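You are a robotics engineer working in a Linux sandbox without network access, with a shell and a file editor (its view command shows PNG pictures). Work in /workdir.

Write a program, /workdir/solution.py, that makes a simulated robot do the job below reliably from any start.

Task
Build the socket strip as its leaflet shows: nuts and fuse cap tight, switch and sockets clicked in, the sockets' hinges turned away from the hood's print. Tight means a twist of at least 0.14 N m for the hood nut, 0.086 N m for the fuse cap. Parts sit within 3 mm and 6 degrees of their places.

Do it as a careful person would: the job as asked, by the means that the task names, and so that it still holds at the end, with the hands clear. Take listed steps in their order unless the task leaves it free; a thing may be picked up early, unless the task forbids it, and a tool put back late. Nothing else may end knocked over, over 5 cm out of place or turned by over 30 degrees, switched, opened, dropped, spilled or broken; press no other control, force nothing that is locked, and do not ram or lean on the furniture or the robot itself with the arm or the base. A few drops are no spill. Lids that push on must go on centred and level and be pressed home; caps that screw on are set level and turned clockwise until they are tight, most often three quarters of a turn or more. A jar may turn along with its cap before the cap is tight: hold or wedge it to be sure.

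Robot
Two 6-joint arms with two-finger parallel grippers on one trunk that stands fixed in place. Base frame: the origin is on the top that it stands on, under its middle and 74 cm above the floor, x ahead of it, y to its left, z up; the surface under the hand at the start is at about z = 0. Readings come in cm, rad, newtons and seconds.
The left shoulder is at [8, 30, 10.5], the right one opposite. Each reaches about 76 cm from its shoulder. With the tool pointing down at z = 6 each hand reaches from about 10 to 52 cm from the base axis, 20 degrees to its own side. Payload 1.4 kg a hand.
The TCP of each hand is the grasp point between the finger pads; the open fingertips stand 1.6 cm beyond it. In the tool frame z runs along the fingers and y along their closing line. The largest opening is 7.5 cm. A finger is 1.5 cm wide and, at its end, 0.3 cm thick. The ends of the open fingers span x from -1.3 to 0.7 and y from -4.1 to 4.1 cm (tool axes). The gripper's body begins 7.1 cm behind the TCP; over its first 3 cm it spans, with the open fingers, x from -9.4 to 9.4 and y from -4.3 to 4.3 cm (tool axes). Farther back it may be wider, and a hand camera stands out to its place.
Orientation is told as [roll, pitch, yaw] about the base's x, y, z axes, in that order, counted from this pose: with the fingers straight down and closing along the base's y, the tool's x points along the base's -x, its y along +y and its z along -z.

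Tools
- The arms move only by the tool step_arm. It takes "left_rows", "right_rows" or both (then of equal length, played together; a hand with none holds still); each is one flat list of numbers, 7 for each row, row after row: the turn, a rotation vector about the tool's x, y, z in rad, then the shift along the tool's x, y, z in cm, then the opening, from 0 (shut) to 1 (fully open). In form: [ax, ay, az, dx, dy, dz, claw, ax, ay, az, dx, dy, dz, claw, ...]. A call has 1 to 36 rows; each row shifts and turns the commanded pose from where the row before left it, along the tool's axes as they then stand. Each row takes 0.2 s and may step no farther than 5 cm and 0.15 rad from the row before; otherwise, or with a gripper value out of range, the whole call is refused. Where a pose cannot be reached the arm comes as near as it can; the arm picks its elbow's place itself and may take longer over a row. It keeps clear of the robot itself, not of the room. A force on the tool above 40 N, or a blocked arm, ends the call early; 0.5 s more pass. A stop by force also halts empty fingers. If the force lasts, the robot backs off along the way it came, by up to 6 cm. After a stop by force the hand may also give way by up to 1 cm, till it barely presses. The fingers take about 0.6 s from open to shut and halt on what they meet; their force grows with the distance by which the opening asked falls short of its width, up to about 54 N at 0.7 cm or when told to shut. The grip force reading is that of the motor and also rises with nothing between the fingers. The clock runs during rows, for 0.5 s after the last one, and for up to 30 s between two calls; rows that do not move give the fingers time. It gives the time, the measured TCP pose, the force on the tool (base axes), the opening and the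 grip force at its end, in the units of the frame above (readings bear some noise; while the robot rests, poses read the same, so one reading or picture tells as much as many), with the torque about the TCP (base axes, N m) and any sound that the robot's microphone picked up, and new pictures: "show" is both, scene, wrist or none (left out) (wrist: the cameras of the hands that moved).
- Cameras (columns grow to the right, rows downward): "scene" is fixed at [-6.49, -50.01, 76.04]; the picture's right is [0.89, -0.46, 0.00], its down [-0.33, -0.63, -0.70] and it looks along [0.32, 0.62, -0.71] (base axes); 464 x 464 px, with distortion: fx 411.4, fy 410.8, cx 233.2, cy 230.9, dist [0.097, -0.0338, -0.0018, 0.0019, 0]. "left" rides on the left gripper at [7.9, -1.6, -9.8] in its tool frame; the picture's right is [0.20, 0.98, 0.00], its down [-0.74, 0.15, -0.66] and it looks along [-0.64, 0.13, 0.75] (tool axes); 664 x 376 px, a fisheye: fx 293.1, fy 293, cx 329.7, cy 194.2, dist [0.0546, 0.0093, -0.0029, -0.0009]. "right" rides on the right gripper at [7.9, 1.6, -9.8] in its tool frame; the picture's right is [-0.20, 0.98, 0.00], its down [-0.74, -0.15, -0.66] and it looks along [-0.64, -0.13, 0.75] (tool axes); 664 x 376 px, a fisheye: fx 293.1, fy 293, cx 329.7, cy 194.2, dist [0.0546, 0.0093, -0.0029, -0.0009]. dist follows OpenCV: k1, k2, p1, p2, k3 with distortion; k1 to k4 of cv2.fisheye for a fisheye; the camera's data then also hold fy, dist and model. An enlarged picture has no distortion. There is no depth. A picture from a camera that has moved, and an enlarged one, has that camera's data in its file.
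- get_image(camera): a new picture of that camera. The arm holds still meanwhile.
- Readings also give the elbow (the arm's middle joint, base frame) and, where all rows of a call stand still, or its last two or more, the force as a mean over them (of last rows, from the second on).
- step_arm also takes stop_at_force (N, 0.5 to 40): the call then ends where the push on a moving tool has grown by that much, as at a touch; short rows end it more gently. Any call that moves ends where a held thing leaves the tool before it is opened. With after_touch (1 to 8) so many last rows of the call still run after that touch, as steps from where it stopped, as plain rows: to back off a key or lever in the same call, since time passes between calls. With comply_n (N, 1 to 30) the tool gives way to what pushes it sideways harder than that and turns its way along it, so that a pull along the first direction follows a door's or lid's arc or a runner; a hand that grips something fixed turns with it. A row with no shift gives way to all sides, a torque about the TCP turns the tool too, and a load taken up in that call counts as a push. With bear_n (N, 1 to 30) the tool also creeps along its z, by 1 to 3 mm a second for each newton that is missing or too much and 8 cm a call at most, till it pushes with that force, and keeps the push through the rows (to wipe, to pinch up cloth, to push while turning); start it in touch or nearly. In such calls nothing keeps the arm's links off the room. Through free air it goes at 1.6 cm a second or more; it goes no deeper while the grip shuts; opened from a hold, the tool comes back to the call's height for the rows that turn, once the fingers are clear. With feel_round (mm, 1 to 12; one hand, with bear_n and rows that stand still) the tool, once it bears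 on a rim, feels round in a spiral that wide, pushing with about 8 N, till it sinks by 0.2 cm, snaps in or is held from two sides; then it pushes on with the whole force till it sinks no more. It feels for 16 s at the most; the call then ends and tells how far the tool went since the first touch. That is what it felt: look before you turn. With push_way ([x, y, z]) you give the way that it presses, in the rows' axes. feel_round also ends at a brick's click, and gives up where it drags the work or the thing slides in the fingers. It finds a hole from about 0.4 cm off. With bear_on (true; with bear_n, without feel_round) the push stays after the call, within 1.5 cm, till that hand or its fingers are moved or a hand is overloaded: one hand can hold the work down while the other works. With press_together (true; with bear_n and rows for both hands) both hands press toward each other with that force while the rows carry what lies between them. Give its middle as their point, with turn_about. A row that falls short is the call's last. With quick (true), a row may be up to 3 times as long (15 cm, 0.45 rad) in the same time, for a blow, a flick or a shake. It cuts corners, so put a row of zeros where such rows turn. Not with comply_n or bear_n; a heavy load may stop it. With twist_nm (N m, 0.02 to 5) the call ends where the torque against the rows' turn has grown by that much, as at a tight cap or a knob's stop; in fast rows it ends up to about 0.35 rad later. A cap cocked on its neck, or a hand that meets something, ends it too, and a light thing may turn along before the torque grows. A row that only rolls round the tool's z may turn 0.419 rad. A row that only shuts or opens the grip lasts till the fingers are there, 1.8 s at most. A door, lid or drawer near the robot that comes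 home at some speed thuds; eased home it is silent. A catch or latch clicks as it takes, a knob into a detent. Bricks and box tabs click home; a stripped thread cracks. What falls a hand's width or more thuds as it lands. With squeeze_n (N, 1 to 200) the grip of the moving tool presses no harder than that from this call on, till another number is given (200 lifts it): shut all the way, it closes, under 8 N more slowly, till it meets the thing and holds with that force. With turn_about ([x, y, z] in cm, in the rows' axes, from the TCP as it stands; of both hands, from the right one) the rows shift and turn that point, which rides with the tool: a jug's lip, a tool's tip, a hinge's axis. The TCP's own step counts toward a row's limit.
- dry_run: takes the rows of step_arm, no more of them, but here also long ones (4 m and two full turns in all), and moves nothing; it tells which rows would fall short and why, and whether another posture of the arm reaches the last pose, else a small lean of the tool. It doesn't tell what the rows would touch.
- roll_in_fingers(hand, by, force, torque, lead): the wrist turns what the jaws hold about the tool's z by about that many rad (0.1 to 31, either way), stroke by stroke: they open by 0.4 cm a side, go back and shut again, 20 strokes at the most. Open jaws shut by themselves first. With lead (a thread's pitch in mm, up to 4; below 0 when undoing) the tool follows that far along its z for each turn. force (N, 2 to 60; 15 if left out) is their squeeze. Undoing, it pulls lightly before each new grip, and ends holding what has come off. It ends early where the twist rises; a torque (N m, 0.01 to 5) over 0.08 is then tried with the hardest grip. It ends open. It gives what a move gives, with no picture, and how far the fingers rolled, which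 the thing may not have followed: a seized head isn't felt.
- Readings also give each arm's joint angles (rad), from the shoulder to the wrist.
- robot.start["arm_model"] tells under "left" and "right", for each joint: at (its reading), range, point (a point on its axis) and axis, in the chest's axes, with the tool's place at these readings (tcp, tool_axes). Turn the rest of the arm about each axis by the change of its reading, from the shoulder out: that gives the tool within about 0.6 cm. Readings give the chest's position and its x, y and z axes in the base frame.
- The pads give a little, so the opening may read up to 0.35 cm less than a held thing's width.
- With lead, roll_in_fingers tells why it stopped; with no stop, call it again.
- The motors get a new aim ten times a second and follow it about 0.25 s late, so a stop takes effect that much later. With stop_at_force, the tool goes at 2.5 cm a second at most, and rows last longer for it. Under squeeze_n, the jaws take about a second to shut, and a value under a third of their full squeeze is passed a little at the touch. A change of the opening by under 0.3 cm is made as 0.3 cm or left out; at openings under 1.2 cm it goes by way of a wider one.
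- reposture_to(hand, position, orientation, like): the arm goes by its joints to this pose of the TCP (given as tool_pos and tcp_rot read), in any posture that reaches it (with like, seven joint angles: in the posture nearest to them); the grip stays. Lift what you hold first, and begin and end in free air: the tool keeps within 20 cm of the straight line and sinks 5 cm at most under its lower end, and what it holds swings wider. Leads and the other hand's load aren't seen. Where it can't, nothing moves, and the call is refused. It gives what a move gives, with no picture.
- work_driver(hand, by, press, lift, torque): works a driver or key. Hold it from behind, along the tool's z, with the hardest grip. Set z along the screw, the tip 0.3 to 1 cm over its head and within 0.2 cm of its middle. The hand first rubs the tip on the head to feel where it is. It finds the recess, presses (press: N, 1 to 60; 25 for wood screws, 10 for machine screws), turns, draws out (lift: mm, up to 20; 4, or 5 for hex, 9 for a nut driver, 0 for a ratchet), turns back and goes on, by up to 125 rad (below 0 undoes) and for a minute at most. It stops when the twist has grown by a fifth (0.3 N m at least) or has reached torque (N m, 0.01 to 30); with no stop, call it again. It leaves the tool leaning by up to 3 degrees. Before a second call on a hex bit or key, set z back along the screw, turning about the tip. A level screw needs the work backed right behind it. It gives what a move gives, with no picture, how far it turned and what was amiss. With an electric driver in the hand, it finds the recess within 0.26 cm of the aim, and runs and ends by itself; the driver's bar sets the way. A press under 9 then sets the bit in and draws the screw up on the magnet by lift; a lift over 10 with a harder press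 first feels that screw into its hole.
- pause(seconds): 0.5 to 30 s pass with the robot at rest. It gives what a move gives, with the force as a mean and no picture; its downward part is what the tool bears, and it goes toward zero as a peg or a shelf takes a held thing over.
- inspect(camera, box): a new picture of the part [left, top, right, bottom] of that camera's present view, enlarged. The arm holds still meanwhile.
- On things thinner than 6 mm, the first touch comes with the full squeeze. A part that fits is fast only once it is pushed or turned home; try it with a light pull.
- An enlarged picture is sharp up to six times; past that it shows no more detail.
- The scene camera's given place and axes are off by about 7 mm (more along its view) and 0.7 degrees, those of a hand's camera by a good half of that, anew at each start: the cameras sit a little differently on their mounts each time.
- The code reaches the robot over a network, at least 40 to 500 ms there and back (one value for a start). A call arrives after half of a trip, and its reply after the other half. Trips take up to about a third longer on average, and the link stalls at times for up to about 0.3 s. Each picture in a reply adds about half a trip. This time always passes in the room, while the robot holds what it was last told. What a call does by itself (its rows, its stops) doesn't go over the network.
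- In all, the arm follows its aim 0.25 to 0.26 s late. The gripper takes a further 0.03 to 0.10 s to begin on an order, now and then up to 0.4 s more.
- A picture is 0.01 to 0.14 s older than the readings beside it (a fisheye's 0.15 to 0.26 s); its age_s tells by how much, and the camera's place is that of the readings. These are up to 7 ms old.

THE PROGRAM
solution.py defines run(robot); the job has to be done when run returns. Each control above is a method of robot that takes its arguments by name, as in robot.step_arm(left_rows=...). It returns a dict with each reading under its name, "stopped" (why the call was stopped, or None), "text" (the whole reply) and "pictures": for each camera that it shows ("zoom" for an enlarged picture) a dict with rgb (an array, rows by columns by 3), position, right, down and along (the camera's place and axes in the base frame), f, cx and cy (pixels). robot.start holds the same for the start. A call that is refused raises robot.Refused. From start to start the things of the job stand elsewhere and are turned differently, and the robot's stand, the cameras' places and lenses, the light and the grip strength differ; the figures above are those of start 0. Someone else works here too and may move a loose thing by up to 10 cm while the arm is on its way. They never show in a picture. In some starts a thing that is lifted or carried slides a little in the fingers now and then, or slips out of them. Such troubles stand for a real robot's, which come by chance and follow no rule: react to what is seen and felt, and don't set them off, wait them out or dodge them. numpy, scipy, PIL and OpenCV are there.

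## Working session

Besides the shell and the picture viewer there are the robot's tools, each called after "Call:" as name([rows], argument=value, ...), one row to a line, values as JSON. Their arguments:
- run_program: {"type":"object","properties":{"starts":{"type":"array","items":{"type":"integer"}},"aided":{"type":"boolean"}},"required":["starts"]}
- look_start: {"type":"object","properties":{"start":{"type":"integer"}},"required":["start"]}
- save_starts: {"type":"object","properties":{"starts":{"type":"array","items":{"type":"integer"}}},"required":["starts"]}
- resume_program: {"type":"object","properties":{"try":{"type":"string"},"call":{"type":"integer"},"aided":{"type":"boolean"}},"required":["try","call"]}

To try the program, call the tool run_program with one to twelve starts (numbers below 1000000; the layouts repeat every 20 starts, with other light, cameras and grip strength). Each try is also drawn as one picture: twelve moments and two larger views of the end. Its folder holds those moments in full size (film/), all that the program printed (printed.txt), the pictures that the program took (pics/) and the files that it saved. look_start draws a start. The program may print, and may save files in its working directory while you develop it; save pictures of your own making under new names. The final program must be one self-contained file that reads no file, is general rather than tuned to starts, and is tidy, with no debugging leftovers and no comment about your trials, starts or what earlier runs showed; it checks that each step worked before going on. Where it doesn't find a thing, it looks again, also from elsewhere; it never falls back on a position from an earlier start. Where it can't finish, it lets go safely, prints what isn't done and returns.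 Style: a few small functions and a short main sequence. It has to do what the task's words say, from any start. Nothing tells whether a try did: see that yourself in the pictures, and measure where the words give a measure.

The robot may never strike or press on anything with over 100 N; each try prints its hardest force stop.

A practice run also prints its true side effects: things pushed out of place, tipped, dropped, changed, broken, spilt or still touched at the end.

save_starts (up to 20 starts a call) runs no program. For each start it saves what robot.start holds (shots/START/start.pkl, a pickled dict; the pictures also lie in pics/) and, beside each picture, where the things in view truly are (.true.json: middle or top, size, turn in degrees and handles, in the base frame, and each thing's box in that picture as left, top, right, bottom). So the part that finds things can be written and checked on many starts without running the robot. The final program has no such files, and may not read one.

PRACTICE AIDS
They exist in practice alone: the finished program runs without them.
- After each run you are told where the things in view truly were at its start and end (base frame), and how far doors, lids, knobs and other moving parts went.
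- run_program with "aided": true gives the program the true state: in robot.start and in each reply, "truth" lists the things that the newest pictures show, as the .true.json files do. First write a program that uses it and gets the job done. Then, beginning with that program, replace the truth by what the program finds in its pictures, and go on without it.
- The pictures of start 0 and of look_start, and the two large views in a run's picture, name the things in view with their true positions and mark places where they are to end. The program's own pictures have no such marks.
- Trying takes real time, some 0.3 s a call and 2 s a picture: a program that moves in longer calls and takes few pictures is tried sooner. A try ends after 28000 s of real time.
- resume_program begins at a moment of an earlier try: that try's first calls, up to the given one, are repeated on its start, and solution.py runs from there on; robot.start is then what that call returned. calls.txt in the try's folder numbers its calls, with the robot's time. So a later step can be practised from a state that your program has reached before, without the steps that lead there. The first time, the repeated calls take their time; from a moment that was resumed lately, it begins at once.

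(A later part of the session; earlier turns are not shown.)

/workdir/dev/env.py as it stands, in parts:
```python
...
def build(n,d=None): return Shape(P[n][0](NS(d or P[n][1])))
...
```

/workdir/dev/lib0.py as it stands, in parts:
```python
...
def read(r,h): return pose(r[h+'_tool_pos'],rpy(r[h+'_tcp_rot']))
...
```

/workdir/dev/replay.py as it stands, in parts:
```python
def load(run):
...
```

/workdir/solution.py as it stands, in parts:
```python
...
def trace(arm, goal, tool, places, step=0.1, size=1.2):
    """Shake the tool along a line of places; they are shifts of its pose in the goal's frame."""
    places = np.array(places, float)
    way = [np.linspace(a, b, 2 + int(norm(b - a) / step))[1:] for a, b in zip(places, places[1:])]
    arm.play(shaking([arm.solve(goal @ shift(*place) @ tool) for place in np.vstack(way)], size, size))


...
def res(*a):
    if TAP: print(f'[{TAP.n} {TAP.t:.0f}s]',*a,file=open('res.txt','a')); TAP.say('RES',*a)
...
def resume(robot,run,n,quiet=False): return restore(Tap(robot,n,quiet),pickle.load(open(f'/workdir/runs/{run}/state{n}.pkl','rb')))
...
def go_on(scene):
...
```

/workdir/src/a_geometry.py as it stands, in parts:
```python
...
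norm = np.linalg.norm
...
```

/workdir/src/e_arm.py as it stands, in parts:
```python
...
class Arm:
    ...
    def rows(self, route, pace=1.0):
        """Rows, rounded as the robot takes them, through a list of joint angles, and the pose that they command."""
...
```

```bash
cd /workdir && cat dev/mock.py dev/harness.py dev/build.py dev/brief.py
```

```text
# logic-only dry run: perfect kinematics, no contact, perfect fits
exec(open('/workdir/dev/prod.py').read()); exec(open('/workdir/dev/harness.py').read())
class Mock:
    class Refused(Exception): pass
    def __init__(s,n):
        s.start=pickle.load(open(f'/workdir/shots/{n}/start.pkl','rb')); s.r={k:v for k,v in s.start.items() if k!='pictures'}; s.t=0; s.n=dict(step=0,inspect=0,dry=0)
        s.ch={h:Chain(s.start,h) for h in('left','right')}; s.cmd={}; s.q={}
        for h in s.ch: s.q[h]=np.array(s.r[h+'_joint angles'])[JOINTS]; s.cmd[h]=s.ch[h].tool(s.q[h])
        s.r.update(stopped=None,text='',pictures={}); s.width=1; s.twist=0
    def step_arm(s,**k):
        h='left' if 'left_rows' in k else 'right'; rows=np.reshape(k[h+'_rows'],(-1,7)); assert 1<=len(rows)<=36 and np.isfinite(rows).all()
        for r in rows:
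            assert norm(r[:3])<=.15 and norm(r[3:6])<=5 and 0<=r[6]<=1,r
            s.cmd[h]=s.cmd[h]@pose(r[3:6],r[:3])
        q=s.ch[h].polish(s.cmd[h],s.ch[h].solve(s.cmd[h])); F=s.cmd[h]; s.t+=.2*len(rows)+.8; s.n['step']+=1
        j=np.zeros(7); j[JOINTS]=q; s.r.update({h+'_joint angles':j,h+'_tool_pos':F[:3,3],h+'_tcp_rot':Rotation.from_matrix((F@DOWN)[:3,:3]).as_euler('xyz'),h+'_gripper_width':rows[-1,6]*7.5 or s.width,'t':s.t})
        s.twist+='twist_nm' in k
        return dict(s.r,stopped='twist' if 'twist_nm' in k and s.twist%10 in(9,0) else None)
    def reposture_to(s,**k): return dict(s.r)
    def dry_run(s,**k):
        rows=np.reshape(list(k.values())[0],(-1,7)); assert len(rows)<=36,len(rows); s.n['dry']+=1; return dict(text='ok')
    def inspect(s,camera,box):
        assert 0<=box[0]<box[2]<=664 and 0<=box[1]<box[3]<=376,box; s.n['inspect']+=1
        return dict(text='',pictures=dict(zoom=dict(rgb=np.full((664,664,3),120,np.uint8),f=500.,cx=332.,cy=332.)))
if __name__=='__main__':
    n=int(sys.argv[1]); os.makedirs('/tmp/rp',exist_ok=True); os.chdir('/tmp/rp'); open('res.txt','w'); M=Mock(n); scene=Scene(Tap(M,0,True)); aided(scene,truth(n))
    Scene.match=lambda self,picture,body,spread: Fit(body.frame,.85,100,inv(spread)*4)
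    @hook('grasp')
    def _(f,arm,tool,width,sq): M.width=width; return f(arm,tool,width,sq)
    @hook('is_fast')
    def _(f,*a): f(*a); return True
    scene.arms[0].reset_aims()
    for A in scene.arms: park(A)
    for p in scene.spots[::-1]+[None]: res('view',p,[(x.arm.hand,x.eye.round(),x.tool[:3,3].round(),x.tool[:3,2].round(1)) for x in view(scene,[p] if p else scene.strip.ends(scene.strip.frame))])
    for part in scene.kit:
        if part.frame is not None: mount(scene,part)
    withdraw(scene); print(M.t,M.n)
# dev helpers for runs: exec after prod.py
import re,pickle,time,traceback,sys
KIND={'strip base':'base','brown bus bar':'brown bar','green bus bar':'green bar','blue bus bar':'blue bar','terminal block':'block','strip gland':'gland','strip hood':'hood','cartridge fuse':'fuse','hood nut':'nut','snap-in socket':'socket','rocker switch':'switch','fuse cap':'cap'}
def part_frame(t):
    n=KIND[t['name']]; F=shift(*t['centre'][:2])@spin(z=t['yaw'])
    if n=='gland': F=F@spin(z=90)@shift(x=1.31)
    if n=='fuse': F=F@shift(z=.4)
    return F
def aided(scene,things):
    for t in things:
        if t['name'] in KIND:
            for p in scene.parts:
                if p.name==KIND[t['name']] and p.frame is None:
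                    p.frame=part_frame(t); scene.calibration.forget(p,.3,3)
                    if p.kind=='fuse': scene.holder.frame=flat(p.frame); scene.calibration.forget(scene.holder,.3,3)
                    break
    x,y=scene.strip.frame[:2,3]
    if scene.workplace is None: scene.set_workplace(shift(49.6,6.3) if x<28 else shift(54.8,11.5 if y<17 else 21.5 if y<25 else 31.5))
    scene.spots=[(x+a,y+b,0) for b,w in((28,1),(10,-1),(-8,1),(-26,-1)) for a in(-18,-2,14)[::w]]
def _pack(r):
    r=dict(r); r['pictures']={k:dict(v,rgb=cv2.imencode('.png',v['rgb'],[16,1])[1]) for k,v in (r.get('pictures') or {}).items()}; return r
def _unpack(r):
    for v in r['pictures'].values(): v['rgb']=cv2.imdecode(v['rgb'],1)
    return r
def heard(text): return [l for l in text.split('\n') if l.strip() and not re.match(r'(t|left_[\w ]+|right_[\w ]+|chest \w+|truth|(left|right) joints allow.*):',l)]
LIMIT,FAILS=1900,6
class Abort(BaseException): pass
class Tap:
    """wraps the robot: counts and logs calls"""
    def __init__(s,robot,first=0,quiet=False):
        s.robot=robot; s.start=robot.start; s.Refused=robot.Refused; s.n=first; s.t=s.t0=robot.start.get('t',0); s.failures=0; s.truth=None; s.quiet=quiet
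        s.f=open('trace.txt','w'); s.log=open('/dev/null' if quiet else 'log.pkl','wb'); pickle.dump(_pack(robot.start),s.log)
        global TAP; TAP=s
    def __getattr__(s,name):
        f=getattr(s.robot,name)
        def call(**k):
            if s.t-s.t0>LIMIT or s.failures>FAILS: raise Abort
            try: r=f(**k)
            except s.Refused as e:
                s.n+=1; pickle.dump((s.n,name,k,str(e)),s.log); s.say('REFUSED',name,e); res('REFUSED',name,str(e)[:200]); raise
            s.truth=r.get('truth') or s.truth; s.n+=1; s.t=r.get('t',s.t)
            if not s.quiet: pickle.dump((s.n,name,k,_pack(r)),s.log); s.log.flush()
            if name not in('inspect','get_image'):
                h='left' if 'left_rows' in k or k.get('hand')=='left' else 'right'
                o={a:(len(b)//7 if 'rows' in a else b) for a,b in k.items() if a not in('position','orientation')}
                s.say(name,o,'t',r.get('t'),r.get(h+'_tool_pos'),'F',r.get(h+'_ft_force'),'w',r.get(h+'_gripper_width'),' | '.join(heard(r['text']))[:400])
                if name=='step_arm' and (r['stopped'] and 'twist' not in r['stopped'] or 'sound' in r['text'] or 'out of reach' in r['text']): res('   !',' | '.join(heard(r['text']))[:200])
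            return r
        return call
    def say(s,*a): print(f'[{s.n}]',*a,file=s.f,flush=True)
TAP=None
def res(*a):
    if TAP: print(f'[{TAP.n} {TAP.t:.0f}s]',*a,file=open('res.txt','a')); TAP.say('RES',*a)
def vec(F):
    e=twist(F); return '(%+.0f %+.0f %+.0f|%+.1f %+.1f %+.1f)'%(*e[:3]*100,*np.degrees(e[3:]))
def at(F): return 'None' if F is None else '(%.1f %.1f %.1f|%.0f)'%(*F[:3,3],heading(F))
def state(scene):
    P=scene.parts; C=scene.calibration
    return dict(start=scene.first,arms=[{k:(P.index(v) if k=='load' and v else v) for k,v in a.__dict__.items() if k not in('robot','chain','lens','partner')} for a in scene.arms],
        frames=[p.frame for p in P],seats=[p.seat for p in P],seated=[P.index(p) for p in scene.seated],spread=C.spread.copy(),last=[C.last[a] for a in scene.arms],
        station=scene.workplace,spots=scene.spots,extra={k:v for k,v in scene.__dict__.items() if isinstance(v,(int,float,np.ndarray))})
def checkpoint(scene,name=''):
    if not TAP.quiet: pickle.dump(state(scene),open(f'state{TAP.n}.pkl','wb'))
    res('==== CHECKPOINT',name)
def restore(robot,st):
    now=robot.start; robot.start=st['start']; scene=Scene(robot); P=scene.parts
    for a,d,l in zip(scene.arms,st['arms'],st['last']):
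        a.__dict__.update(d); a.load=P[d['load']] if d['load'] is not None else None; scene.calibration.last[a]=l
    for p,s in zip(P,st['seats']): p.seat=s
    for i in st['seated']:
        if P[i].kind=='fuse': P[i].shape=fuse_shape((70,70,70),(128,128,128))
        scene.seat(P[i])
    for p,f in zip(P,st['frames']): p.frame=f
    scene.calibration.spread=st['spread']; scene.set_workplace(st['station']); scene.spots=st['spots']; scene.__dict__.update(st['extra'])
    return scene
def resume(robot,run,n,quiet=False): return restore(Tap(robot,n,quiet),pickle.load(open(f'/workdir/runs/{run}/state{n}.pkl','rb')))
def hook(name,owner=None):
    def deco(g):
        f=getattr(owner,name) if owner else globals()[name]
        def w(*a,**k): return g(f,*a,**k)
        if owner: setattr(owner,name,w)
        else:
            globals()[name]=w
            for k,v in FITTERS.items():
                if v is f: FITTERS[k]=w
    return deco
@hook('__init__',Scene)
def _(f,self,robot): f(self,robot); self.first=dict(robot.start)
DRAW=True
@hook('match',Scene)
def _(f,self,picture,body,spread):
    fit=f(self,picture,body,spread)
    if TAP and DRAW:
        name=([p.name for p in self.parts if p.shape is body.shape] or ['x'])[0]; d=twist(inv(body.frame)@fit.frame)
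        TAP.say(f'  fit {name} q={fit.quality:.2f} n={fit.count} d={d[:3].round(2)} {np.degrees(d[3:]).round(1)}')
        A=picture.arm; pickle.dump(dict(n=picture.n,hand=A.hand,eye=picture.frame,tool=picture.tool,width=picture.width,name=name,prior=body.frame,spread=spread,frame=fit.frame,q=fit.quality,
            load=A.load and self.parts.index(A.load),grip=A.grip,frames=[p.frame for p in self.parts],seats=[p.seat for p in self.parts],seated=[self.parts.index(p) for p in self.seated],truth=TAP.truth,why=sys._getframe(3).f_code.co_name+'/'+sys._getframe(2).f_code.co_name),open('fits.pkl','ab'))
        b=body._replace(frame=fit.frame); picture.im=draw(picture,b,self.around(picture,b),getattr(picture,'im',None),k=1)
        cv2.imwrite(f'fit{picture.n:04d}.jpg',picture.im[...,::-1],[1,90])
    return fit
@hook('picture',Arm)
def _(f,self,*a):
    p=f(self,*a); p.n=TAP.n if TAP else 0; return p
def mute(f,*a,**k):
    global DRAW; old,DRAW=DRAW,False
    try: return f(*a,**k)
    finally: DRAW=old
@hook('spot',Scene)
def _(f,self,pictures,part,*a,**k):
    fit=f(self,pictures,part,*a,**k) if k.get('closely') and part.symmetry==0 else mute(f,self,pictures,part,*a,**k)
    if TAP: TAP.say(f'  spot {part.name} q={fit.quality:.2f} n={fit.count}',at(fit.frame))
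    return fit
@hook('place',Scene)
def _(f,self,part,*a): mute(f,self,part,*a); res('place',part.name,at(part.frame))
@hook('find_fingers')
def _(f,p):
    m=p.arm.mount; ok=f(p); res('fingers',p.arm.hand,ok,vec(inv(m)@p.arm.mount)); return ok
@hook('sight')
def _(f,scene,arm,*a):
    b0=scene.strip.frame; g=f(scene,arm,*a)
    res('  sight',vec(inv(g)@arm.tool@arm.grip),'base',(scene.strip.frame-b0)[:2,3].round(1),'w',arm.width); return g
@hook('seating')
def _(f,scene,arm,part,heights):
    b0=scene.strip.frame; g,o=f(scene,arm,part,heights); res('  seating',vec(o),'base',(scene.strip.frame-b0)[:2,3].round(1)); return g,o
@hook('pick')
def _(f,scene,part,grip):
    res('pick',part.name,at(part.frame),grip.arm.hand,'cost %.1f'%grip.cost,'yaw',grip.hold.yaw,'tilt',grip.tilt,'lean',grip.lean,'to',at(grip.goal)); f(scene,part,grip)
    res('   grip off',vec(holding(part,grip)@grip.arm.grip),'w',grip.arm.width)
@hook('reach_for')
def _(f,scene,part,grip,least):
    b=part.frame; ok=f(scene,part,grip,least)
    if not ok: res('   ELSEWHERE',part.name,at(b),'->',at(part.frame))
    return ok
@hook('find_workplace')
def _(f,scene,pics): f(scene,pics); res('workplace',at(scene.workplace))
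@hook('peck')
def _(f,arm,*a):
    p=f(arm,*a); res('    peck %+.0f %+.0f %+.0f F%.0f'%(*p*100,arm.reading('ft_force')[2])); return p
@hook('stroke')
def _(f,arm,point,width,yaws):
    s=f(arm,point,width,yaws); res('    stroke %.0f..%.0f'%(yaws[0],yaws[-1]),'STOP at %.0f'%s if s<999 else ''); return s
@hook('is_fast')
def _(f,scene,arm):
    s=f(scene,arm); res('  fast',s); return s
@hook('search')
def _(f,scene,part,*a): res('SEARCH',part.name); return f(scene,part,*a)
@hook('bar_rest')
def _(f,scene,*a):
    b0=scene.strip.frame; g,o,e=f(scene,*a); res('  bar',e,vec(o),'base',(scene.strip.frame-b0)[:2,3].round(1)); return g,o,e
@hook('mount')
def _(f,scene,part): checkpoint(scene,part.name); return f(scene,part)
@hook('__init__',Failure)
def _(f,self,*a):
    f(self,*a)
    if 'too short' not in a[0] and 'rise' not in a[0]:
        res('FAILURE',*a)
        if TAP: TAP.failures+=1
_run=run
def run(robot):
    t0=time.process_time()
    try: _run(Tap(robot))
    except Abort: print('ABORTED')
    res('END cpu %.0f'%(time.process_time()-t0))
def go_on(scene,reset=False):
    try:
        if reset: scene.arms[0].reset_aims()
        for part in scene.kit:
            if part not in scene.seated: mount(scene,part)
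        print('built')
    except Failure as e: print('Stopped',e)
    except Abort: return print('ABORTED')
    withdraw(scene); res('END')
# python3 dev/build.py [clean|log]: writes solution.py
import glob,sys,ast,builtins,symtable
parts=[open(f).read().strip('\n') for f in sorted(glob.glob('/workdir/src/[a-z]_*.py'))]
text='\n\n\n'.join(parts)+'\n'
top=symtable.symtable(text,'s','exec'); known={s.get_name() for s in top.get_symbols() if s.is_assigned() or s.is_imported() or s.is_namespace()}|set(dir(builtins)); used=set()
def walk(t):
    for s in t.get_symbols():
        if s.is_referenced() and (s.is_global() or t is top):
            used.add(s.get_name())
            if s.get_name() not in known: print('UNDEFINED',s.get_name(),'in',t.get_name())
    for c in t.get_children(): walk(c)
walk(top); print('unused:',sorted(known-used-set(dir(builtins))),'lines',text.count('\n'),'longest',max(map(len,text.split('\n'))))
mode=sys.argv[1] if sys.argv[1:] else ''
if mode=='clean': open('/workdir/solution.py','w').write(text)
if mode=='log':
    prod=open('/workdir/dev/prod.py').read(); draw=prod[prod.index('np.set_print'):prod.index('def truth')]
    open('/workdir/solution.py','w').write(text+'\n\n'+draw+open('/workdir/dev/harness.py').read())
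# python3 dev/brief.py run [from] [to]: res.txt with pecks and strokes folded
import sys,re
run=sys.argv[1]; a=int(sys.argv[2]) if sys.argv[2:] else 0; b=int(sys.argv[3]) if sys.argv[3:] else 1e9; out=[]
for l in open(f'/workdir/runs/{run}/res.txt'):
    m=re.match(r'\[(\d+) (\d+)s\] +(.*)',l); n,t,s=int(m[1]),m[2],m[3].strip()
    if not a<=n<=b or 'torque grew' in s: continue
    s=re.sub(r'base \[.*?\]',lambda m:m[0] if max(abs(float(x)) for x in m[0][6:-1].split())>.25 else '',s)
    if s.startswith('peck'): w=s.split(); s=f'{w[1]}{w[2]}:{int(w[3])}'; tag='peck'
    elif s.startswith('stroke'): s='S'+s.split('at ')[1] if 'STOP' in s else '.'; tag='stroke'
    else: tag=None
    if tag and out and out[-1][0]==tag: out[-1][1]+=' '+s
    elif s.startswith('===='): out.append([None,f'== {n} {t}s {s[16:]}'])
    else: out.append([tag,f'{n} '+(tag+' ' if tag else '')+s[:130]])
print('\n'.join(o[1] for o in out))
```

```bash
cd /workdir && export OMP_NUM_THREADS=1 && python3 - <<'E'
s=open('dev/mock.py').read()
s=s.replace("""        for r in rows:
            assert norm(r[:3])""","""        s.twist+='twist_nm' in k; stop='twist_nm' in k and s.twist%10 in(9,0)
        for r in rows[:3 if stop else None]:
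            assert norm(r[:3])""").replace("""        s.twist+='twist_nm' in k
        return dict(s.r,stopped='twist' if 'twist_nm' in k and s.twist%10 in(9,0) else None)""","""        return dict(s.r,stopped='twist' if stop else None)""")
open('dev/mock.py','w').write(s)
E
time python3 dev/mock.py 5 2>&1 | tail -20; tail -40 /tmp/rp/res.txt; cat src/a_geometry.py src/c_shapes.py
```

```text
1214.9999999999995 {'step': 449, 'inspect': 93, 'dry': 30}
[413 906s]     stroke 100..-125 
[420 927s]     stroke 100..-125 
[427 947s]     stroke 100..-125 
[428 947s]   seating (-0 +0 +0|+0.0 +0.0 -0.0) base [-0.  0.]
[437 967s]     stroke 100..-125 STOP at 16
[438 967s]   seating (-0 +0 +0|-0.0 -0.0 -0.0) base [-0.  0.]
[446 983s]     stroke 35..-64 STOP at 6
[447 985s] ==== CHECKPOINT switch
[451 992s] pick switch (26.4 -11.8 0.0|78) right cost 0.6 yaw 0 tilt 0 lean 0 to (23.0 -7.7 0.0|-30)
[456 999s]    grip off (-0 +0 +0|-0.0 -0.0 +0.0) w 3.3
[465 1018s] pick switch (23.0 -7.7 0.0|-30) left cost 1.1 yaw 0 tilt 0 lean 0 to (33.3 18.5 4.1|-96)
[470 1025s]    grip off (+0 +0 -0|+0.0 +0.0 +0.0) w 3.3
[472 1029s]   sight (-7 -16 +225|-0.8 +0.3 +0.0) base [-0.  0.] w 3.3
[474 1038s]     peck -8 -7 +103 F0
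[475 1038s]   sight (-8 -7 +103|-0.0 -0.0 -0.0) base [-0.  0.] w 3.3
[476 1041s]     peck -8 -8 +33 F0
[480 1046s]   seating (+0 +0 +10|-0.0 +0.0 -0.0) base [-0.  0.]
[489 1058s]   fast False
[492 1062s] ==== CHECKPOINT socket
[495 1067s] pick socket (12.8 -8.2 0.0|77) left cost 1.3 yaw 90 tilt 0 lean 0 to (32.8 13.7 3.1|-96)
[499 1071s]    grip off (-0 -3 -0|-0.0 +0.0 -0.0) w 4.35
[501 1077s]   sight (-7 -16 +181|-0.7 +0.3 -0.0) base [-0.  0.] w 4.35
[502 1081s]     peck +0 -0 +33 F0
[509 1089s]   fast False
[512 1093s] ==== CHECKPOINT socket
[516 1100s] pick socket (51.4 -14.7 0.0|-39) right cost 1.5 yaw 90 tilt 10 lean 0 to (25.0 -9.7 0.0|-60)
[521 1106s]    grip off (+0 -0 -0|-0.0 -0.0 -0.0) w 4.35
[530 1123s] pick socket (25.0 -9.7 0.0|-60) left cost 1.3 yaw 90 tilt 0 lean 0 to (32.2 8.1 3.1|-96)
[535 1130s]    grip off (-0 -0 +0|+0.0 +0.0 -0.0) w 4.35
[537 1133s]   sight (-8 -13 +184|-0.6 +0.3 +0.0) base [-0.  0.] w 4.35
[538 1136s]     peck -0 +0 +33 F0
[545 1145s]   fast False
[548 1149s] ==== CHECKPOINT socket
[552 1156s] pick socket (33.3 -13.9 0.0|74) right cost 0.7 yaw 270 tilt 0 lean 0 to (31.0 -13.7 0.0|30)
[557 1163s]    grip off (+0 +0 -0|-0.0 -0.0 -0.0) w 4.35
[565 1178s] pick socket (31.0 -13.7 0.0|30) right cost 2.6 yaw 90 tilt 0 lean 0 to (31.6 2.5 3.1|-96)
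[570 1185s]    grip off (+0 +0 -0|-0.0 -0.0 -0.0) w 4.35
[572 1190s]   sight (-2 +1 +259|+0.3 +0.4 +0.0) base [0. 0.] w 4.35
[573 1194s]     peck -0 -0 +33 F-0
[580 1202s]   fast False
import contextlib
import functools
import itertools
from collections import namedtuple

import cv2
import numpy as np
from scipy.spatial import ConvexHull
from scipy.spatial.transform import Rotation

# ---------------------------------------------------------------- geometry

inv = np.linalg.inv
norm = np.linalg.norm


def pose(position=(0, 0, 0), turn=(0, 0, 0)):
    """A 4 x 4 pose from a position and a rotation vector or matrix."""
    out, turn = np.eye(4), np.asarray(turn, float)
    out[:3, :3] = turn if turn.ndim == 2 else cv2.Rodrigues(turn)[0]
    out[:3, 3] = position
    return out


def shift(x=0.0, y=0.0, z=0.0):
    return pose((x, y, z))


def spin(x=0.0, y=0.0, z=0.0):
    """A turn whose rotation vector is given in degrees."""
    return pose(turn=np.radians([x, y, z]))


def twist(frame):
    """Position and rotation vector of a pose, as six numbers."""
    return np.r_[frame[:3, 3], Rotation.from_matrix(frame[:3, :3]).as_rotvec()]


def apply(frame, points):
    return np.asarray(points, float) @ frame[:3, :3].T + frame[:3, 3]


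def heading(frame):
    return np.degrees(np.arctan2(frame[1, 0], frame[0, 0]))


def wrap(degrees):
    return (degrees + 180) % 360 - 180
# ---------------------------------------------------------------- the shapes of the kit (cm)
# The strip's x runs from the gland's end to the sockets' end; the hood's print is on its -y side.

MAT, GREY, FLOOR = (122, 134, 124), (110, 114, 117), (90, 94, 97)
BLACK, WHITE, STEEL, DARK = (46, 46, 46), (208, 206, 197), (290, 290, 285), (52, 51, 48)
BROWN, GREEN, BLUE, NAVY = (112, 68, 42), (54, 126, 54), (50, 74, 155), (46, 58, 147)
BRASS, ORANGE, RED, YELLOW = (190, 145, 50), (225, 110, 52), (198, 46, 38), (218, 175, 38)
WOOD, GLASS, NICKEL, SHADE = (155, 118, 76), (260, 245, 215), (190, 186, 180), (10, 10, 10)

STUDS, TUBE, SWITCH_X, SOCKET_XS = (-13.0, 14.0), -9.4, -6.2, (-1.4, 4.2, 9.8)
LANES = {"brown": (-2, BROWN), "green": (0, GREEN), "blue": (2, BLUE)}


def base_shape():
    solids = [box((-16.1, 16.05), both(3.25), (0.05, 0.3), FLOOR), box((15.85, 16.15), both(3.35), (0, 0.9), GREY),
              disc(0.7, (0.3, 5.03), BLACK, (TUBE, 0)), disc(0.36, (5.02, 5.032), SHADE, (TUBE, 0), 20)]
    for side in (-1, 1):
        solids += [box(xs, np.multiply(side, ys), zs, GREY) for xs, ys, zs in [
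            (both(16.15), (3.05, 3.35), (0, 0.9)), ((-16.15, -15.85), (1.4, 3.35), (0, 0.9)),
            ((-15.38, -14.62), (1.35, 1.55), (0.3, 2.1)), ((-15.38, -15.19), (1, 1.55), (0.3, 2.1)),
            ((-14.81, -14.62), (1, 1.55), (0.3, 2.1)), ((-7.32, -5.08), (1.95, 2.12), (0.3, 0.8))]]
        solids.append(box((SWITCH_X + 0.95 * side, SWITCH_X + 1.12 * side), both(2.12), (0.3, 0.8), GREY))
    for x in STUDS:
        solids += [disc(0.6, (0.3, 3.78), GREY, (x, 0), 20),
                   lathe([(0.25, 3.78), (0.25, 5.65), (0.12, 5.8)], STEEL, (x, 0), 14)]
    for y, colour in LANES.values():
        solids.append(box((-1, 9.4), (y - 0.3, y + 0.3), (0.29, 0.303), colour))
        for end, wall, mouth in ((-3.81, -3.64, -2.4), (12.21, 12.04, 10.8)):
            solids.append(box((end, wall), (y - 0.52, y + 0.52), (0.3, 0.88), GREY))
            solids += [box((end, mouth), (y + 0.35 * side, y + 0.52 * side), (0.3, 0.88), GREY) for side in (-1, 1)]
    return Shape(solids)


def hood_shape():
    plate = (3.6, 3.8)
    holes = [disc(0.315, plate, NICKEL, (x, 0), 16) for x in STUDS]
    holes += [disc(1.84, plate, NICKEL, (x, 0), 40) for x in SOCKET_XS]
    holes += [disc(0.75, plate, NICKEL, (TUBE, 0), 24), box((-15.8, -15.5), both(0.99), (0, 2.2), NICKEL),
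              box((SWITCH_X - 1.04, SWITCH_X + 1.04), both(1.435), plate, NICKEL)]
    return Shape([box(both(15.5), both(2.7), (0.1, 3.602), (60, 62, 58)),
                  box(both(15.8), both(3), (0, 3.8), WHITE), *map(hole, holes)])


def bar_shape(colour):
    clips = [box((x - 0.38, x + 0.38), both(0.18), (1.1, 1.38), BRASS) for x in (-5.6, 0, 5.6)]
    return Shape([box(both(7.8), both(0.295), (0, 1.1), colour), box(both(7.4), both(0.05), (1.1, 1.25), BRASS), *clips])


def block_shape():
    screws = [lathe([(0.257, 1.47), (0.18, 1.49)], WHITE, (x, y), 12) for x in both(0.4) for y in (-1.21, 0, 1.21)]
    return Shape([box(both(0.893), both(1.895), (0, 1.47), ORANGE), *screws])


def gland_shape():
    turned = [disc(0.89, (0.13, 0.85), BLACK), moved(spin(z=30), disc(1.385, (0.85, 1.75), BLACK, sides=6)),
              lathe([(1.134, 1.75), (1.02, 2.37), (0.63, 2.75)], BLACK)]
    return Shape([box(both(0.13), both(1.29), (0, 2.4), BLACK),
                  *(moved(shift(z=1.2) @ spin(y=-90), solid) for solid in turned)])


def nut_shape():
    head = lathe([(0.98, 0.23), (1.085, 0.34), (1.085, 1.14), (1.025, 1.2)], BLACK)
    return Shape([head, disc(0.5, (0, 0.23), BLACK, sides=12), disc(0.275, (1.19, 1.202), SHADE, sides=16)])


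def cap_shape():
    return Shape([disc(0.97, (0, 1.6), YELLOW)])


def fuse_shape(side=NICKEL, top=DARK):
    """Its metal ends mirror what is round them."""
    pieces = [(0.305, (0.62, 2.58), GLASS), (0.318, (0, 0.62), NICKEL), (0.318, (2.58, 3.19), side), (0.318, (3.19, 3.2), top)]
    return Shape([disc(*piece, sides=16) for piece in pieces])


def holder_shape():
    return Shape([box(both(1.78), both(1.78), (0, 1.38), WOOD)])


def switch_shape():
    rocker = [Solid(np.array([(x, y, z) for x in both(0.895) for y, z in ((0, 2), (end, 2), (0, 2.42), (end, top))]), RED)
              for end, top in ((-1.2, 2.43), (1.2, 2.66))]
    return Shape([box(both(0.975), both(1.39), (0, 1.78), BLACK), box(both(1.25), both(1.65), (1.78, 2), BLACK), *rocker])


def socket_shape():
    """The lid's hinge is on the +y side."""
    corners = [disc(0.49, (2.33, 2.65), NAVY, (x, y), 12).points for x in both(2.01) for y in both(2.01)]
    return Shape([Solid(np.vstack(corners), NAVY), disc(1.79, (1, 2.33), BLACK),
                  lathe([(2.175, 2.65), (2.175, 3.6), (1.85, 3.73)], NAVY, sides=36),
                  box(both(0.79), (2.03, 2.63), (3.27, 3.63), NAVY), box(both(0.81), (-2.68, -1.9), (3.28, 3.43), NAVY),
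                  *(box((0.89 * side, 1.11 * side), (2, 2.62), (2.65, 3.57), NAVY) for side in (-1, 1)),
                  *(hole(disc(0.2, (2.33, 2.65), NAVY, (x, y), 10)) for x in both(1.9) for y in both(1.9))])


def board(x, ys, z):
    """A leaflet that leans back by 30 degrees from its lower edge."""
    return Solid(np.array([(x + dx, y, z + dz) for y in ys for dx, dz in ((0, 0), (17.3, 0), (17.3, 30))]), WHITE)


def workplace_shapes():
    """The leaflet on its foot, the middle of whose front is the origin, and what stands to the left and right."""
    solids = [box((0, 20), both(21.6), (0, 2.8), WOOD), board(0.5, both(21), 2.8),
              board(-11.3, (36.8, 80), 0), box((-38.5, -24.5), (36, 49.5), (0, 4), YELLOW),
              box((-35, -7), (-60, -35), (0, 2.5), GREY), box((0, 20), (-80, -44), (0, 9), WOOD)]
    return [Shape([solid]) for solid in solids]


def mount_shapes():
    """The robot's pole and the plates under its arms."""
    return [Shape([disc(4.9, (0, 8), DARK, sides=12), disc(2.5, (8, 50), DARK, sides=8)]),
            *(Shape([box((2.4, 9.4), (y - 10, y + 10), (0, 0.4), DARK)]) for y in both(30))]


FINGERTIP = 1.6
FINGER = [(FINGERTIP, 0.5, -0.45, 0, 0.33), (-0.825, 0.44, -2.68, 0.055, 0.76), (-5, 0.65, -6.65, 0.39, 2.24)]


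@functools.lru_cache(None)
def finger_shape(width):
    """Both fingers in the tool's frame; FINGER lists cuts as z, front x, back x, inner y and outer y."""
    return Shape([Solid(np.array([(x, side * (width / 2 + y), z) for z, front, back, inner, outer in cuts
                                  for x, y in ((front, inner), (front, outer), (back, inner), (back, inner + 0.25))]), DARK)
                  for side in (-1, 1) for cuts in (FINGER[:2], FINGER[1:])])


@functools.lru_cache(None)
def hand_shape(width):
    """The fingers with the gripper's body and camera."""
    fingers = finger_shape(width).solids
    roots = [solid.points[solid.points[:, 2] < -4] for solid in fingers]
    neck = Solid(np.vstack([*roots, box((-9.4, 1), both(4.3), [-7.1], DARK).points]), DARK)
    return Shape([*fingers, neck, box((-9.4, 10.5), both(4.3), (-12, -7.1), DARK)])
real	0m21.046s
user	0m20.744s
sys	0m0.189s
```

```bash
cd /workdir && export OMP_NUM_THREADS=1 && cat > dev/res.sh <<'E'
#!/bin/bash
# dev/res.sh run:n run:n ... : log build that goes on from whichever of these checkpoints it is resumed at
cd /workdir; python3 dev/build.py log
cat >> solution.py <<EOF
def run(robot):
    opts=[a.split(':') for a in '$*'.split()]
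    def miss(o):
        st=pickle.load(open(f'/workdir/runs/{o[0]}/state{o[1]}.pkl','rb')); r=max((a['reply'] for a in st['arms']),key=lambda r:r['t'])
        return sum(norm(np.subtract(r[h+'_tool_pos'],robot.start[h+'_tool_pos'])) for h in('left','right'))+.01*abs(r['t']-robot.start['t'])
    o=min(opts,key=miss); print(o,'miss %.2f'%miss(o))
    go_on(resume(robot,o[0],int(o[1])),reset=True)
EOF
E
chmod +x dev/res.sh; for s in 200 201 204 205 212 219; do grep CHECK runs/038_start$s/res.txt | tail -3 | tr '\n' ' '; echo; done; ls runs/038_start200 | head -20; sed -n 385,389p runs/038_start200/calls.txt | cut -c1-200; python3 - <<'E'
import pickle
log=open('/workdir/runs/038_start200/trace.txt').read().split('\n')
i=[k for k,l in enumerate(log) if 'CHECKPOINT fuse' in l][0]
print('\n'.join(l[:200] for l in log[i-4:i+3]))
E
```

```text
[198 411s] ==== CHECKPOINT nut [286 655s] ==== CHECKPOINT nut [387 930s] ==== CHECKPOINT fuse 
[193 374s] ==== CHECKPOINT nut [282 628s] ==== CHECKPOINT nut [377 885s] ==== CHECKPOINT fuse 
[208 425s] ==== CHECKPOINT nut [309 701s] ==== CHECKPOINT nut [423 1020s] ==== CHECKPOINT fuse 
[270 579s] ==== CHECKPOINT nut [359 833s] ==== CHECKPOINT nut [485 1154s] ==== CHECKPOINT fuse 
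[209 420s] ==== CHECKPOINT nut [312 712s] ==== CHECKPOINT nut [413 993s] ==== CHECKPOINT fuse 
[318 719s] ==== CHECKPOINT nut [412 980s] ==== CHECKPOINT nut [517 1283s] ==== CHECKPOINT fuse 
calls.txt
film
film.png
fit0062.jpg
fit0067.jpg
fit0074.jpg
fit0079.jpg
fit0081.jpg
fit0091.jpg
fit0095.jpg
fit0100.jpg
fit0102.jpg
fit0112.jpg
fit0116.jpg
fit0120.jpg
fit0122.jpg
fit0132.jpg
fit0136.jpg
fit0140.jpg
fit0142.jpg
385 927.1 s step_arm
386 928.1 s step_arm
387 930.4 s step_arm
388 934.8 s step_arm
389 934.9 s dry_run
[385] step_arm {'right_rows': 1} t 927.1 [31.54, -6.02, 5.98] F [0.2, 0.2, -0.9] w 2.01 
[386] step_arm {'right_rows': 1} t 928.1 [31.54, -6.02, 5.98] F [0.4, 0.1, 0.4] w 3.31 
[386] RES     stroke 95..-4 STOP at 93
[387] step_arm {'right_rows': 8} t 930.4 [31.49, -6.12, 7.86] F [-2.9, -2.9, -2.8] w 3.31 
[387] RES ==== CHECKPOINT fuse
[388] step_arm {'right_rows': 18} t 934.8 [26.8, -34.64, 20.71] F [2.2, 1.2, 3.0] w 3.31 
[389] dry_run {'left_rows': 17} t None None F None w None every row is in reach
```

```bash
cd /workdir && dev/res.sh 038_start200:387 038_start201:377 038_start204:423 038_start205:485 038_start212:413 038_start219:517
```

```text
unused: ['_', 'run'] lines 1968 longest 130
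```

Call:
resume_program(try="038_start200", call=387, aided=true)

```text
start 200: the program ran to its end; ended at 1643 s after 308 calls; force stops 0; side effects: none; picture: runs/039_start200/film.png
truly, at the start (base frame, cm): strip base middle [31.3, 8.7, 2.9], turned -88.0 degrees; brown bus bar middle [21.2, 31.3, 0.7], turned 8.0 degrees; green bus bar middle [26.9, 41.9, 0.7], turned 155.0 degrees; blue bus bar middle [12.4, -0.3, 0.7], turned -77.0 degrees; terminal block middle [38.3, 40.4, 0.8], turned 26.0 degrees; strip gland middle [19.3, -2.5, 1.2], turned -101.0 degrees; strip hood middle [40.9, 8.1, 1.9], turned -93.0 degrees; cartridge fuse middle [34.1, 32.5, 2.0], turned -70.0 degrees; hood nut middle [15.8, -17.5, 0.6], turned 98.0 degrees; hood nut middle [18.2, 16.7, 0.6], turned -29.0 degrees; snap-in socket middle [21.5, -16.2, 1.8], turned 88.0 degrees; snap-in socket middle [31.3, -14.9, 1.8], turned 122.0 degrees; snap-in socket middle [39.4, -18.5, 1.8], turned -104.0 degrees; rocker switch middle [40.7, 29.2, 1.4], turned -117.0 degrees; fuse cap middle [19.3, -8.6, 0.8], turned -79.0 degrees; rail nut middle [40.3, -30.5, 0.9], turned -90.0 degrees
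truly, at the end (base frame, cm): strip base middle [30.4, 8.6, 2.9], turned -84.0 degrees; brown bus bar middle [28.8, 4.2, 1.0], turned -84.0 degrees; green bus bar middle [30.8, 4.4, 1.0], turned 96.0 degrees; terminal block middle [29.8, 14.8, 1.1], turned -84.0 degrees; strip gland middle [28.8, 24.9, 1.5], turned -174.0 degrees; strip hood middle [30.4, 8.6, 2.2], turned -84.0 degrees; cartridge fuse middle [29.4, 17.9, 4.0], turned -116.0 degrees; hood nut middle [31.8, -5.3, 4.7], turned 130.0 degrees; hood nut middle [29.1, 21.6, 4.7], turned -82.0 degrees; snap-in socket middle [31.5, -1.2, 3.5], turned -84.0 degrees; snap-in socket middle [30.3, 10.0, 3.5], turned -84.0 degrees; snap-in socket middle [30.9, 4.4, 3.5], turned -84.0 degrees; rocker switch middle [29.8, 14.8, 3.8], turned -84.0 degrees; fuse cap middle [29.5, 18.0, 5.1], turned 74.0 degrees; mounting rail middle [29.8, -37.0, 0.4], turned 0.0 degrees; slide-in gland middle [33.0, -30.5, 1.2], turned -90.0 degrees
truly, parts that move: socket lid turns from 0 (shut) to 115 (open) degrees: -0 at the start, -0 to 1 on the way, -0 at the end
['038_start200', '387'] miss 0.04
cap: the cap does not enter its seat
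socket: the left fingers missed their grip
built
```

```bash
ls /workdir/runs | tail -3
```

```text
038_start212
038_start219
039_start200
```

```bash
cd /workdir && python3 dev/brief.py 039_start200; ls -la --time-style=full-iso runs/039_start200 | head -30; cat runs/039_start200/res.txt | tail -2
```

```text
== 389 933s fuse
392 pick fuse (34.1 32.4 0.4|21) left cost 0.9 yaw 270 tilt 0 lean 0 to (30.0 18.0 5.0|-25)
397 grip off (-0 +6 +8|+0.4 -0.0 -0.0) w 0.51
399 sight (+10 +54 +359|+0.5 +0.0 -0.6)  w 0.51
400 peck +10+6:266 -1+2:263 -4-3:263 -3-6:263 +15-4:264 -6-6:263 +8-3:266 -7+8:264 -11-11:263 +9-5:263 -14-0:264 +6-10:263 +8+8:266
414 sight (-10 -7 +353|+0.1 -0.0 +0.3)  w 0.51
415 peck +6-7:266 +5-2:263 -2+0:262 +1-4:262 +1+6:263 -2+2:263 +9-0:265 -4+16:195 -2+11:142
427 seating (-2 +2 +11|-0.5 -0.1 +0.1) 
== 427 1030s cap
430 pick cap (19.6 -8.9 0.0|-0) left cost 1.5 yaw 30 tilt 0 lean 0 to (29.6 17.9 5.0|-144)
435 grip off (-0 +2 +32|+0.5 -0.6 +0.1) w 1.81
437 sight (+25 -11 +160|-0.5 +0.1 +0.2)  w 1.81
438 peck +3-1:56 -8+3:75 -8+2:75 +1+3:51
445 fast False
447 sight (+2 +17 +181|+0.3 -0.7 -0.1)  w 1.81
448 peck -2-5:53
452 fast False
454 sight (-10 -8 +169|+0.2 +0.0 +0.2)  w 1.81
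455 peck -2+9:55
459 fast False
461 sight (-5 -7 +170|+0.1 -0.2 +0.1)  w 1.81
461 FAILURE the cap does not enter its seat
463 SEARCH strip
466 place strip (30.5 8.5 0.0|-84)
468 sight (+8 +17 +179|-0.5 +0.3 -0.9)  w 1.81
469 peck +6+5:35
473 fast True
477 seating (+1 +3 +37|+0.7 -0.4 -0.0) base [-0.3  0.1]
483 stroke . . . .
502 seating (+3 +3 +3|+0.5 -0.3 +0.0) 
508 stroke . S19
517 seating (-6 -4 -10|-0.4 +0.7 -0.0) 
525 stroke S22
== 526 1263s switch
529 pick switch (40.7 29.3 0.0|-116) left cost 1.6 yaw 0 tilt 0 lean 0 to (29.7 15.0 4.1|-84)
533 grip off (+6 +1 -11|-0.0 +0.2 -0.2) w 3.2
535 sight (+8 +5 +253|+0.3 -0.2 +0.0)  w 3.2
537 peck +5-4:89
538 sight (+11 +4 +89|+0.0 +0.6 +0.3)  w 3.2
542 seating (+9 +3 +5|+0.5 +0.9 +0.1) 
550 fast True
== 553 1311s socket
557 pick socket (31.7 -14.9 0.0|122) right cost 0.7 yaw 270 tilt 0 lean 0 to (19.0 -7.1 0.0|-120)
562 grip off (+1 -10 +20|-0.3 +0.0 -0.1) w 4.31
571 pick socket (19.1 -7.5 0.0|-120) left cost 1.1 yaw 90 tilt 0 lean 0 to (30.1 10.3 3.1|-84)
576 grip off (+3 -5 +28|-0.0 -0.6 -0.3) w 4.31
578 sight (-5 -15 +222|-0.6 -0.1 -0.8)  w 4.31
579 peck +6+5:128 -0+2:135 -1+6:135 -8-18:137 +8+11:132 -2+6:137 +9+2:129 -4+8:134
588 sight (-12 +2 +240|-0.3 +0.2 -0.3)  w 4.31
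589 peck +2+11:136 +2-7:78 +2+1:17
598 fast True
== 601 1428s socket
605 pick socket (39.6 -18.6 0.0|-104) right cost 0.8 yaw 90 tilt 0 lean 0 to (19.0 -7.1 0.0|-120)
609 grip off (+1 +13 -10|+0.2 -0.3 +0.1) w 4.3
618 pick socket (19.2 -7.5 0.0|-120) left cost 1.3 yaw 90 tilt 0 lean 0 to (30.6 4.7 3.1|-84)
622 grip off (+1 -1 -0|+0.0 -0.2 -0.2) w 4.31
624 sight (-16 -52 +240|-0.9 +0.7 -0.5)  w 4.31
625 peck -16-48:235 -11-44:234 -11-37:232 +11+32:140 +15+31:139 -6+32:139 +10+26:140 +2+29:138
634 sight (-22 +5 +213|-0.3 +0.3 -0.1)  w 4.31
635 peck +2+12:129 -7-3:59 -6+4:14
644 fast True
== 647 1534s socket
650 pick socket (21.7 -16.5 0.0|88) left cost 3.3 yaw 90 tilt 0 lean 0 to (31.2 -1.1 3.1|-84)
655 FAILURE the left fingers missed their grip
657 SEARCH strip
660 place strip (30.6 8.8 0.0|-84)
663 pick socket (21.7 -16.5 0.0|88) left cost 3.4 yaw 90 tilt 0 lean 0 to (31.7 -1.0 3.1|-84)
667 grip off (-1 +8 -10|+0.1 +0.1 +0.1) w 4.3
669 FAILURE the strip is not where it was
669 SEARCH strip
672 place strip (30.6 8.6 0.0|-84)
674 sight (+8 -7 +248|+0.8 +0.5 -0.6)  w 4.3
675 peck +12+3:126 -2-1:131 -6+1:131 +1-4:130 +12+2:129 -18-6:132 +7-10:65 +4-13:8
689 fast True
695 END
total 51124
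drwxr-xr-x   4 agent agent     4096 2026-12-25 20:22:05.238769922 +0000 .
drwxr-xr-x 115 agent agent     4096 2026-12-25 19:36:42.486655081 +0000 ..
-rw-r--r--   1 agent agent    14596 1970-01-01 00:00:00.000000000 +0000 calls.txt
drwxr-xr-x   2 agent agent     4096 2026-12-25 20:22:05.206769920 +0000 film
-rw-r--r--   1 agent agent  1249082 1970-01-01 00:00:00.000000000 +0000 film.png
-rw-r--r--   1 agent agent    52616 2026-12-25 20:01:31.721203776 +0000 fit0392.jpg
-rw-r--r--   1 agent agent    55164 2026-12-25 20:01:46.355833724 +0000 fit0397.jpg
-rw-r--r--   1 agent agent    73811 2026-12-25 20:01:55.093508724 +0000 fit0399.jpg
-rw-r--r--   1 agent agent    72070 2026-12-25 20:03:46.289592807 +0000 fit0414.jpg
-rw-r--r--   1 agent agent    72424 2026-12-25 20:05:09.654940615 +0000 fit0427.jpg
-rw-r--r--   1 agent agent    48920 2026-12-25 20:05:22.288760491 +0000 fit0430.jpg
-rw-r--r--   1 agent agent    50374 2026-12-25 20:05:33.377769213 +0000 fit0435.jpg
-rw-r--r--   1 agent agent    69715 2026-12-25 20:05:49.047456540 +0000 fit0437.jpg
-rw-r--r--   1 agent agent    66070 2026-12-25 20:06:29.863637334 +0000 fit0442.jpg
-rw-r--r--   1 agent agent    66498 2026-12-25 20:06:38.184173516 +0000 fit0444.jpg
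-rw-r--r--   1 agent agent    71778 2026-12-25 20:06:49.689024485 +0000 fit0447.jpg
-rw-r--r--   1 agent agent    64975 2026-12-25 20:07:00.334731754 +0000 fit0449.jpg
-rw-r--r--   1 agent agent    67157 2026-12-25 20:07:07.351451338 +0000 fit0451.jpg
-rw-r--r--   1 agent agent    69098 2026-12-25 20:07:17.248230336 +0000 fit0454.jpg
-rw-r--r--   1 agent agent    66343 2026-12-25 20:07:27.367263174 +0000 fit0456.jpg
-rw-r--r--   1 agent agent    67131 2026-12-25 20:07:33.993015083 +0000 fit0458.jpg
-rw-r--r--   1 agent agent    69213 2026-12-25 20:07:41.942733509 +0000 fit0461.jpg
-rw-r--r--   1 agent agent    71540 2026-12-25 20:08:02.556498173 +0000 fit0468.jpg
-rw-r--r--   1 agent agent    65142 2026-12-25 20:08:10.562812340 +0000 fit0470.jpg
-rw-r--r--   1 agent agent    65789 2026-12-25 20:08:17.469428520 +0000 fit0472.jpg
-rw-r--r--   1 agent agent    70909 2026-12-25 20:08:28.164026739 +0000 fit0477.jpg
-rw-r--r--   1 agent agent    78636 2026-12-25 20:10:07.771988354 +0000 fit0502.jpg
-rw-r--r--   1 agent agent    67317 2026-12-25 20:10:52.867365669 +0000 fit0517.jpg
-rw-r--r--   1 agent agent    57756 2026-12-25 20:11:18.083765615 +0000 fit0529.jpg
[689 1632s]   fast True
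[695 1643s] END
```

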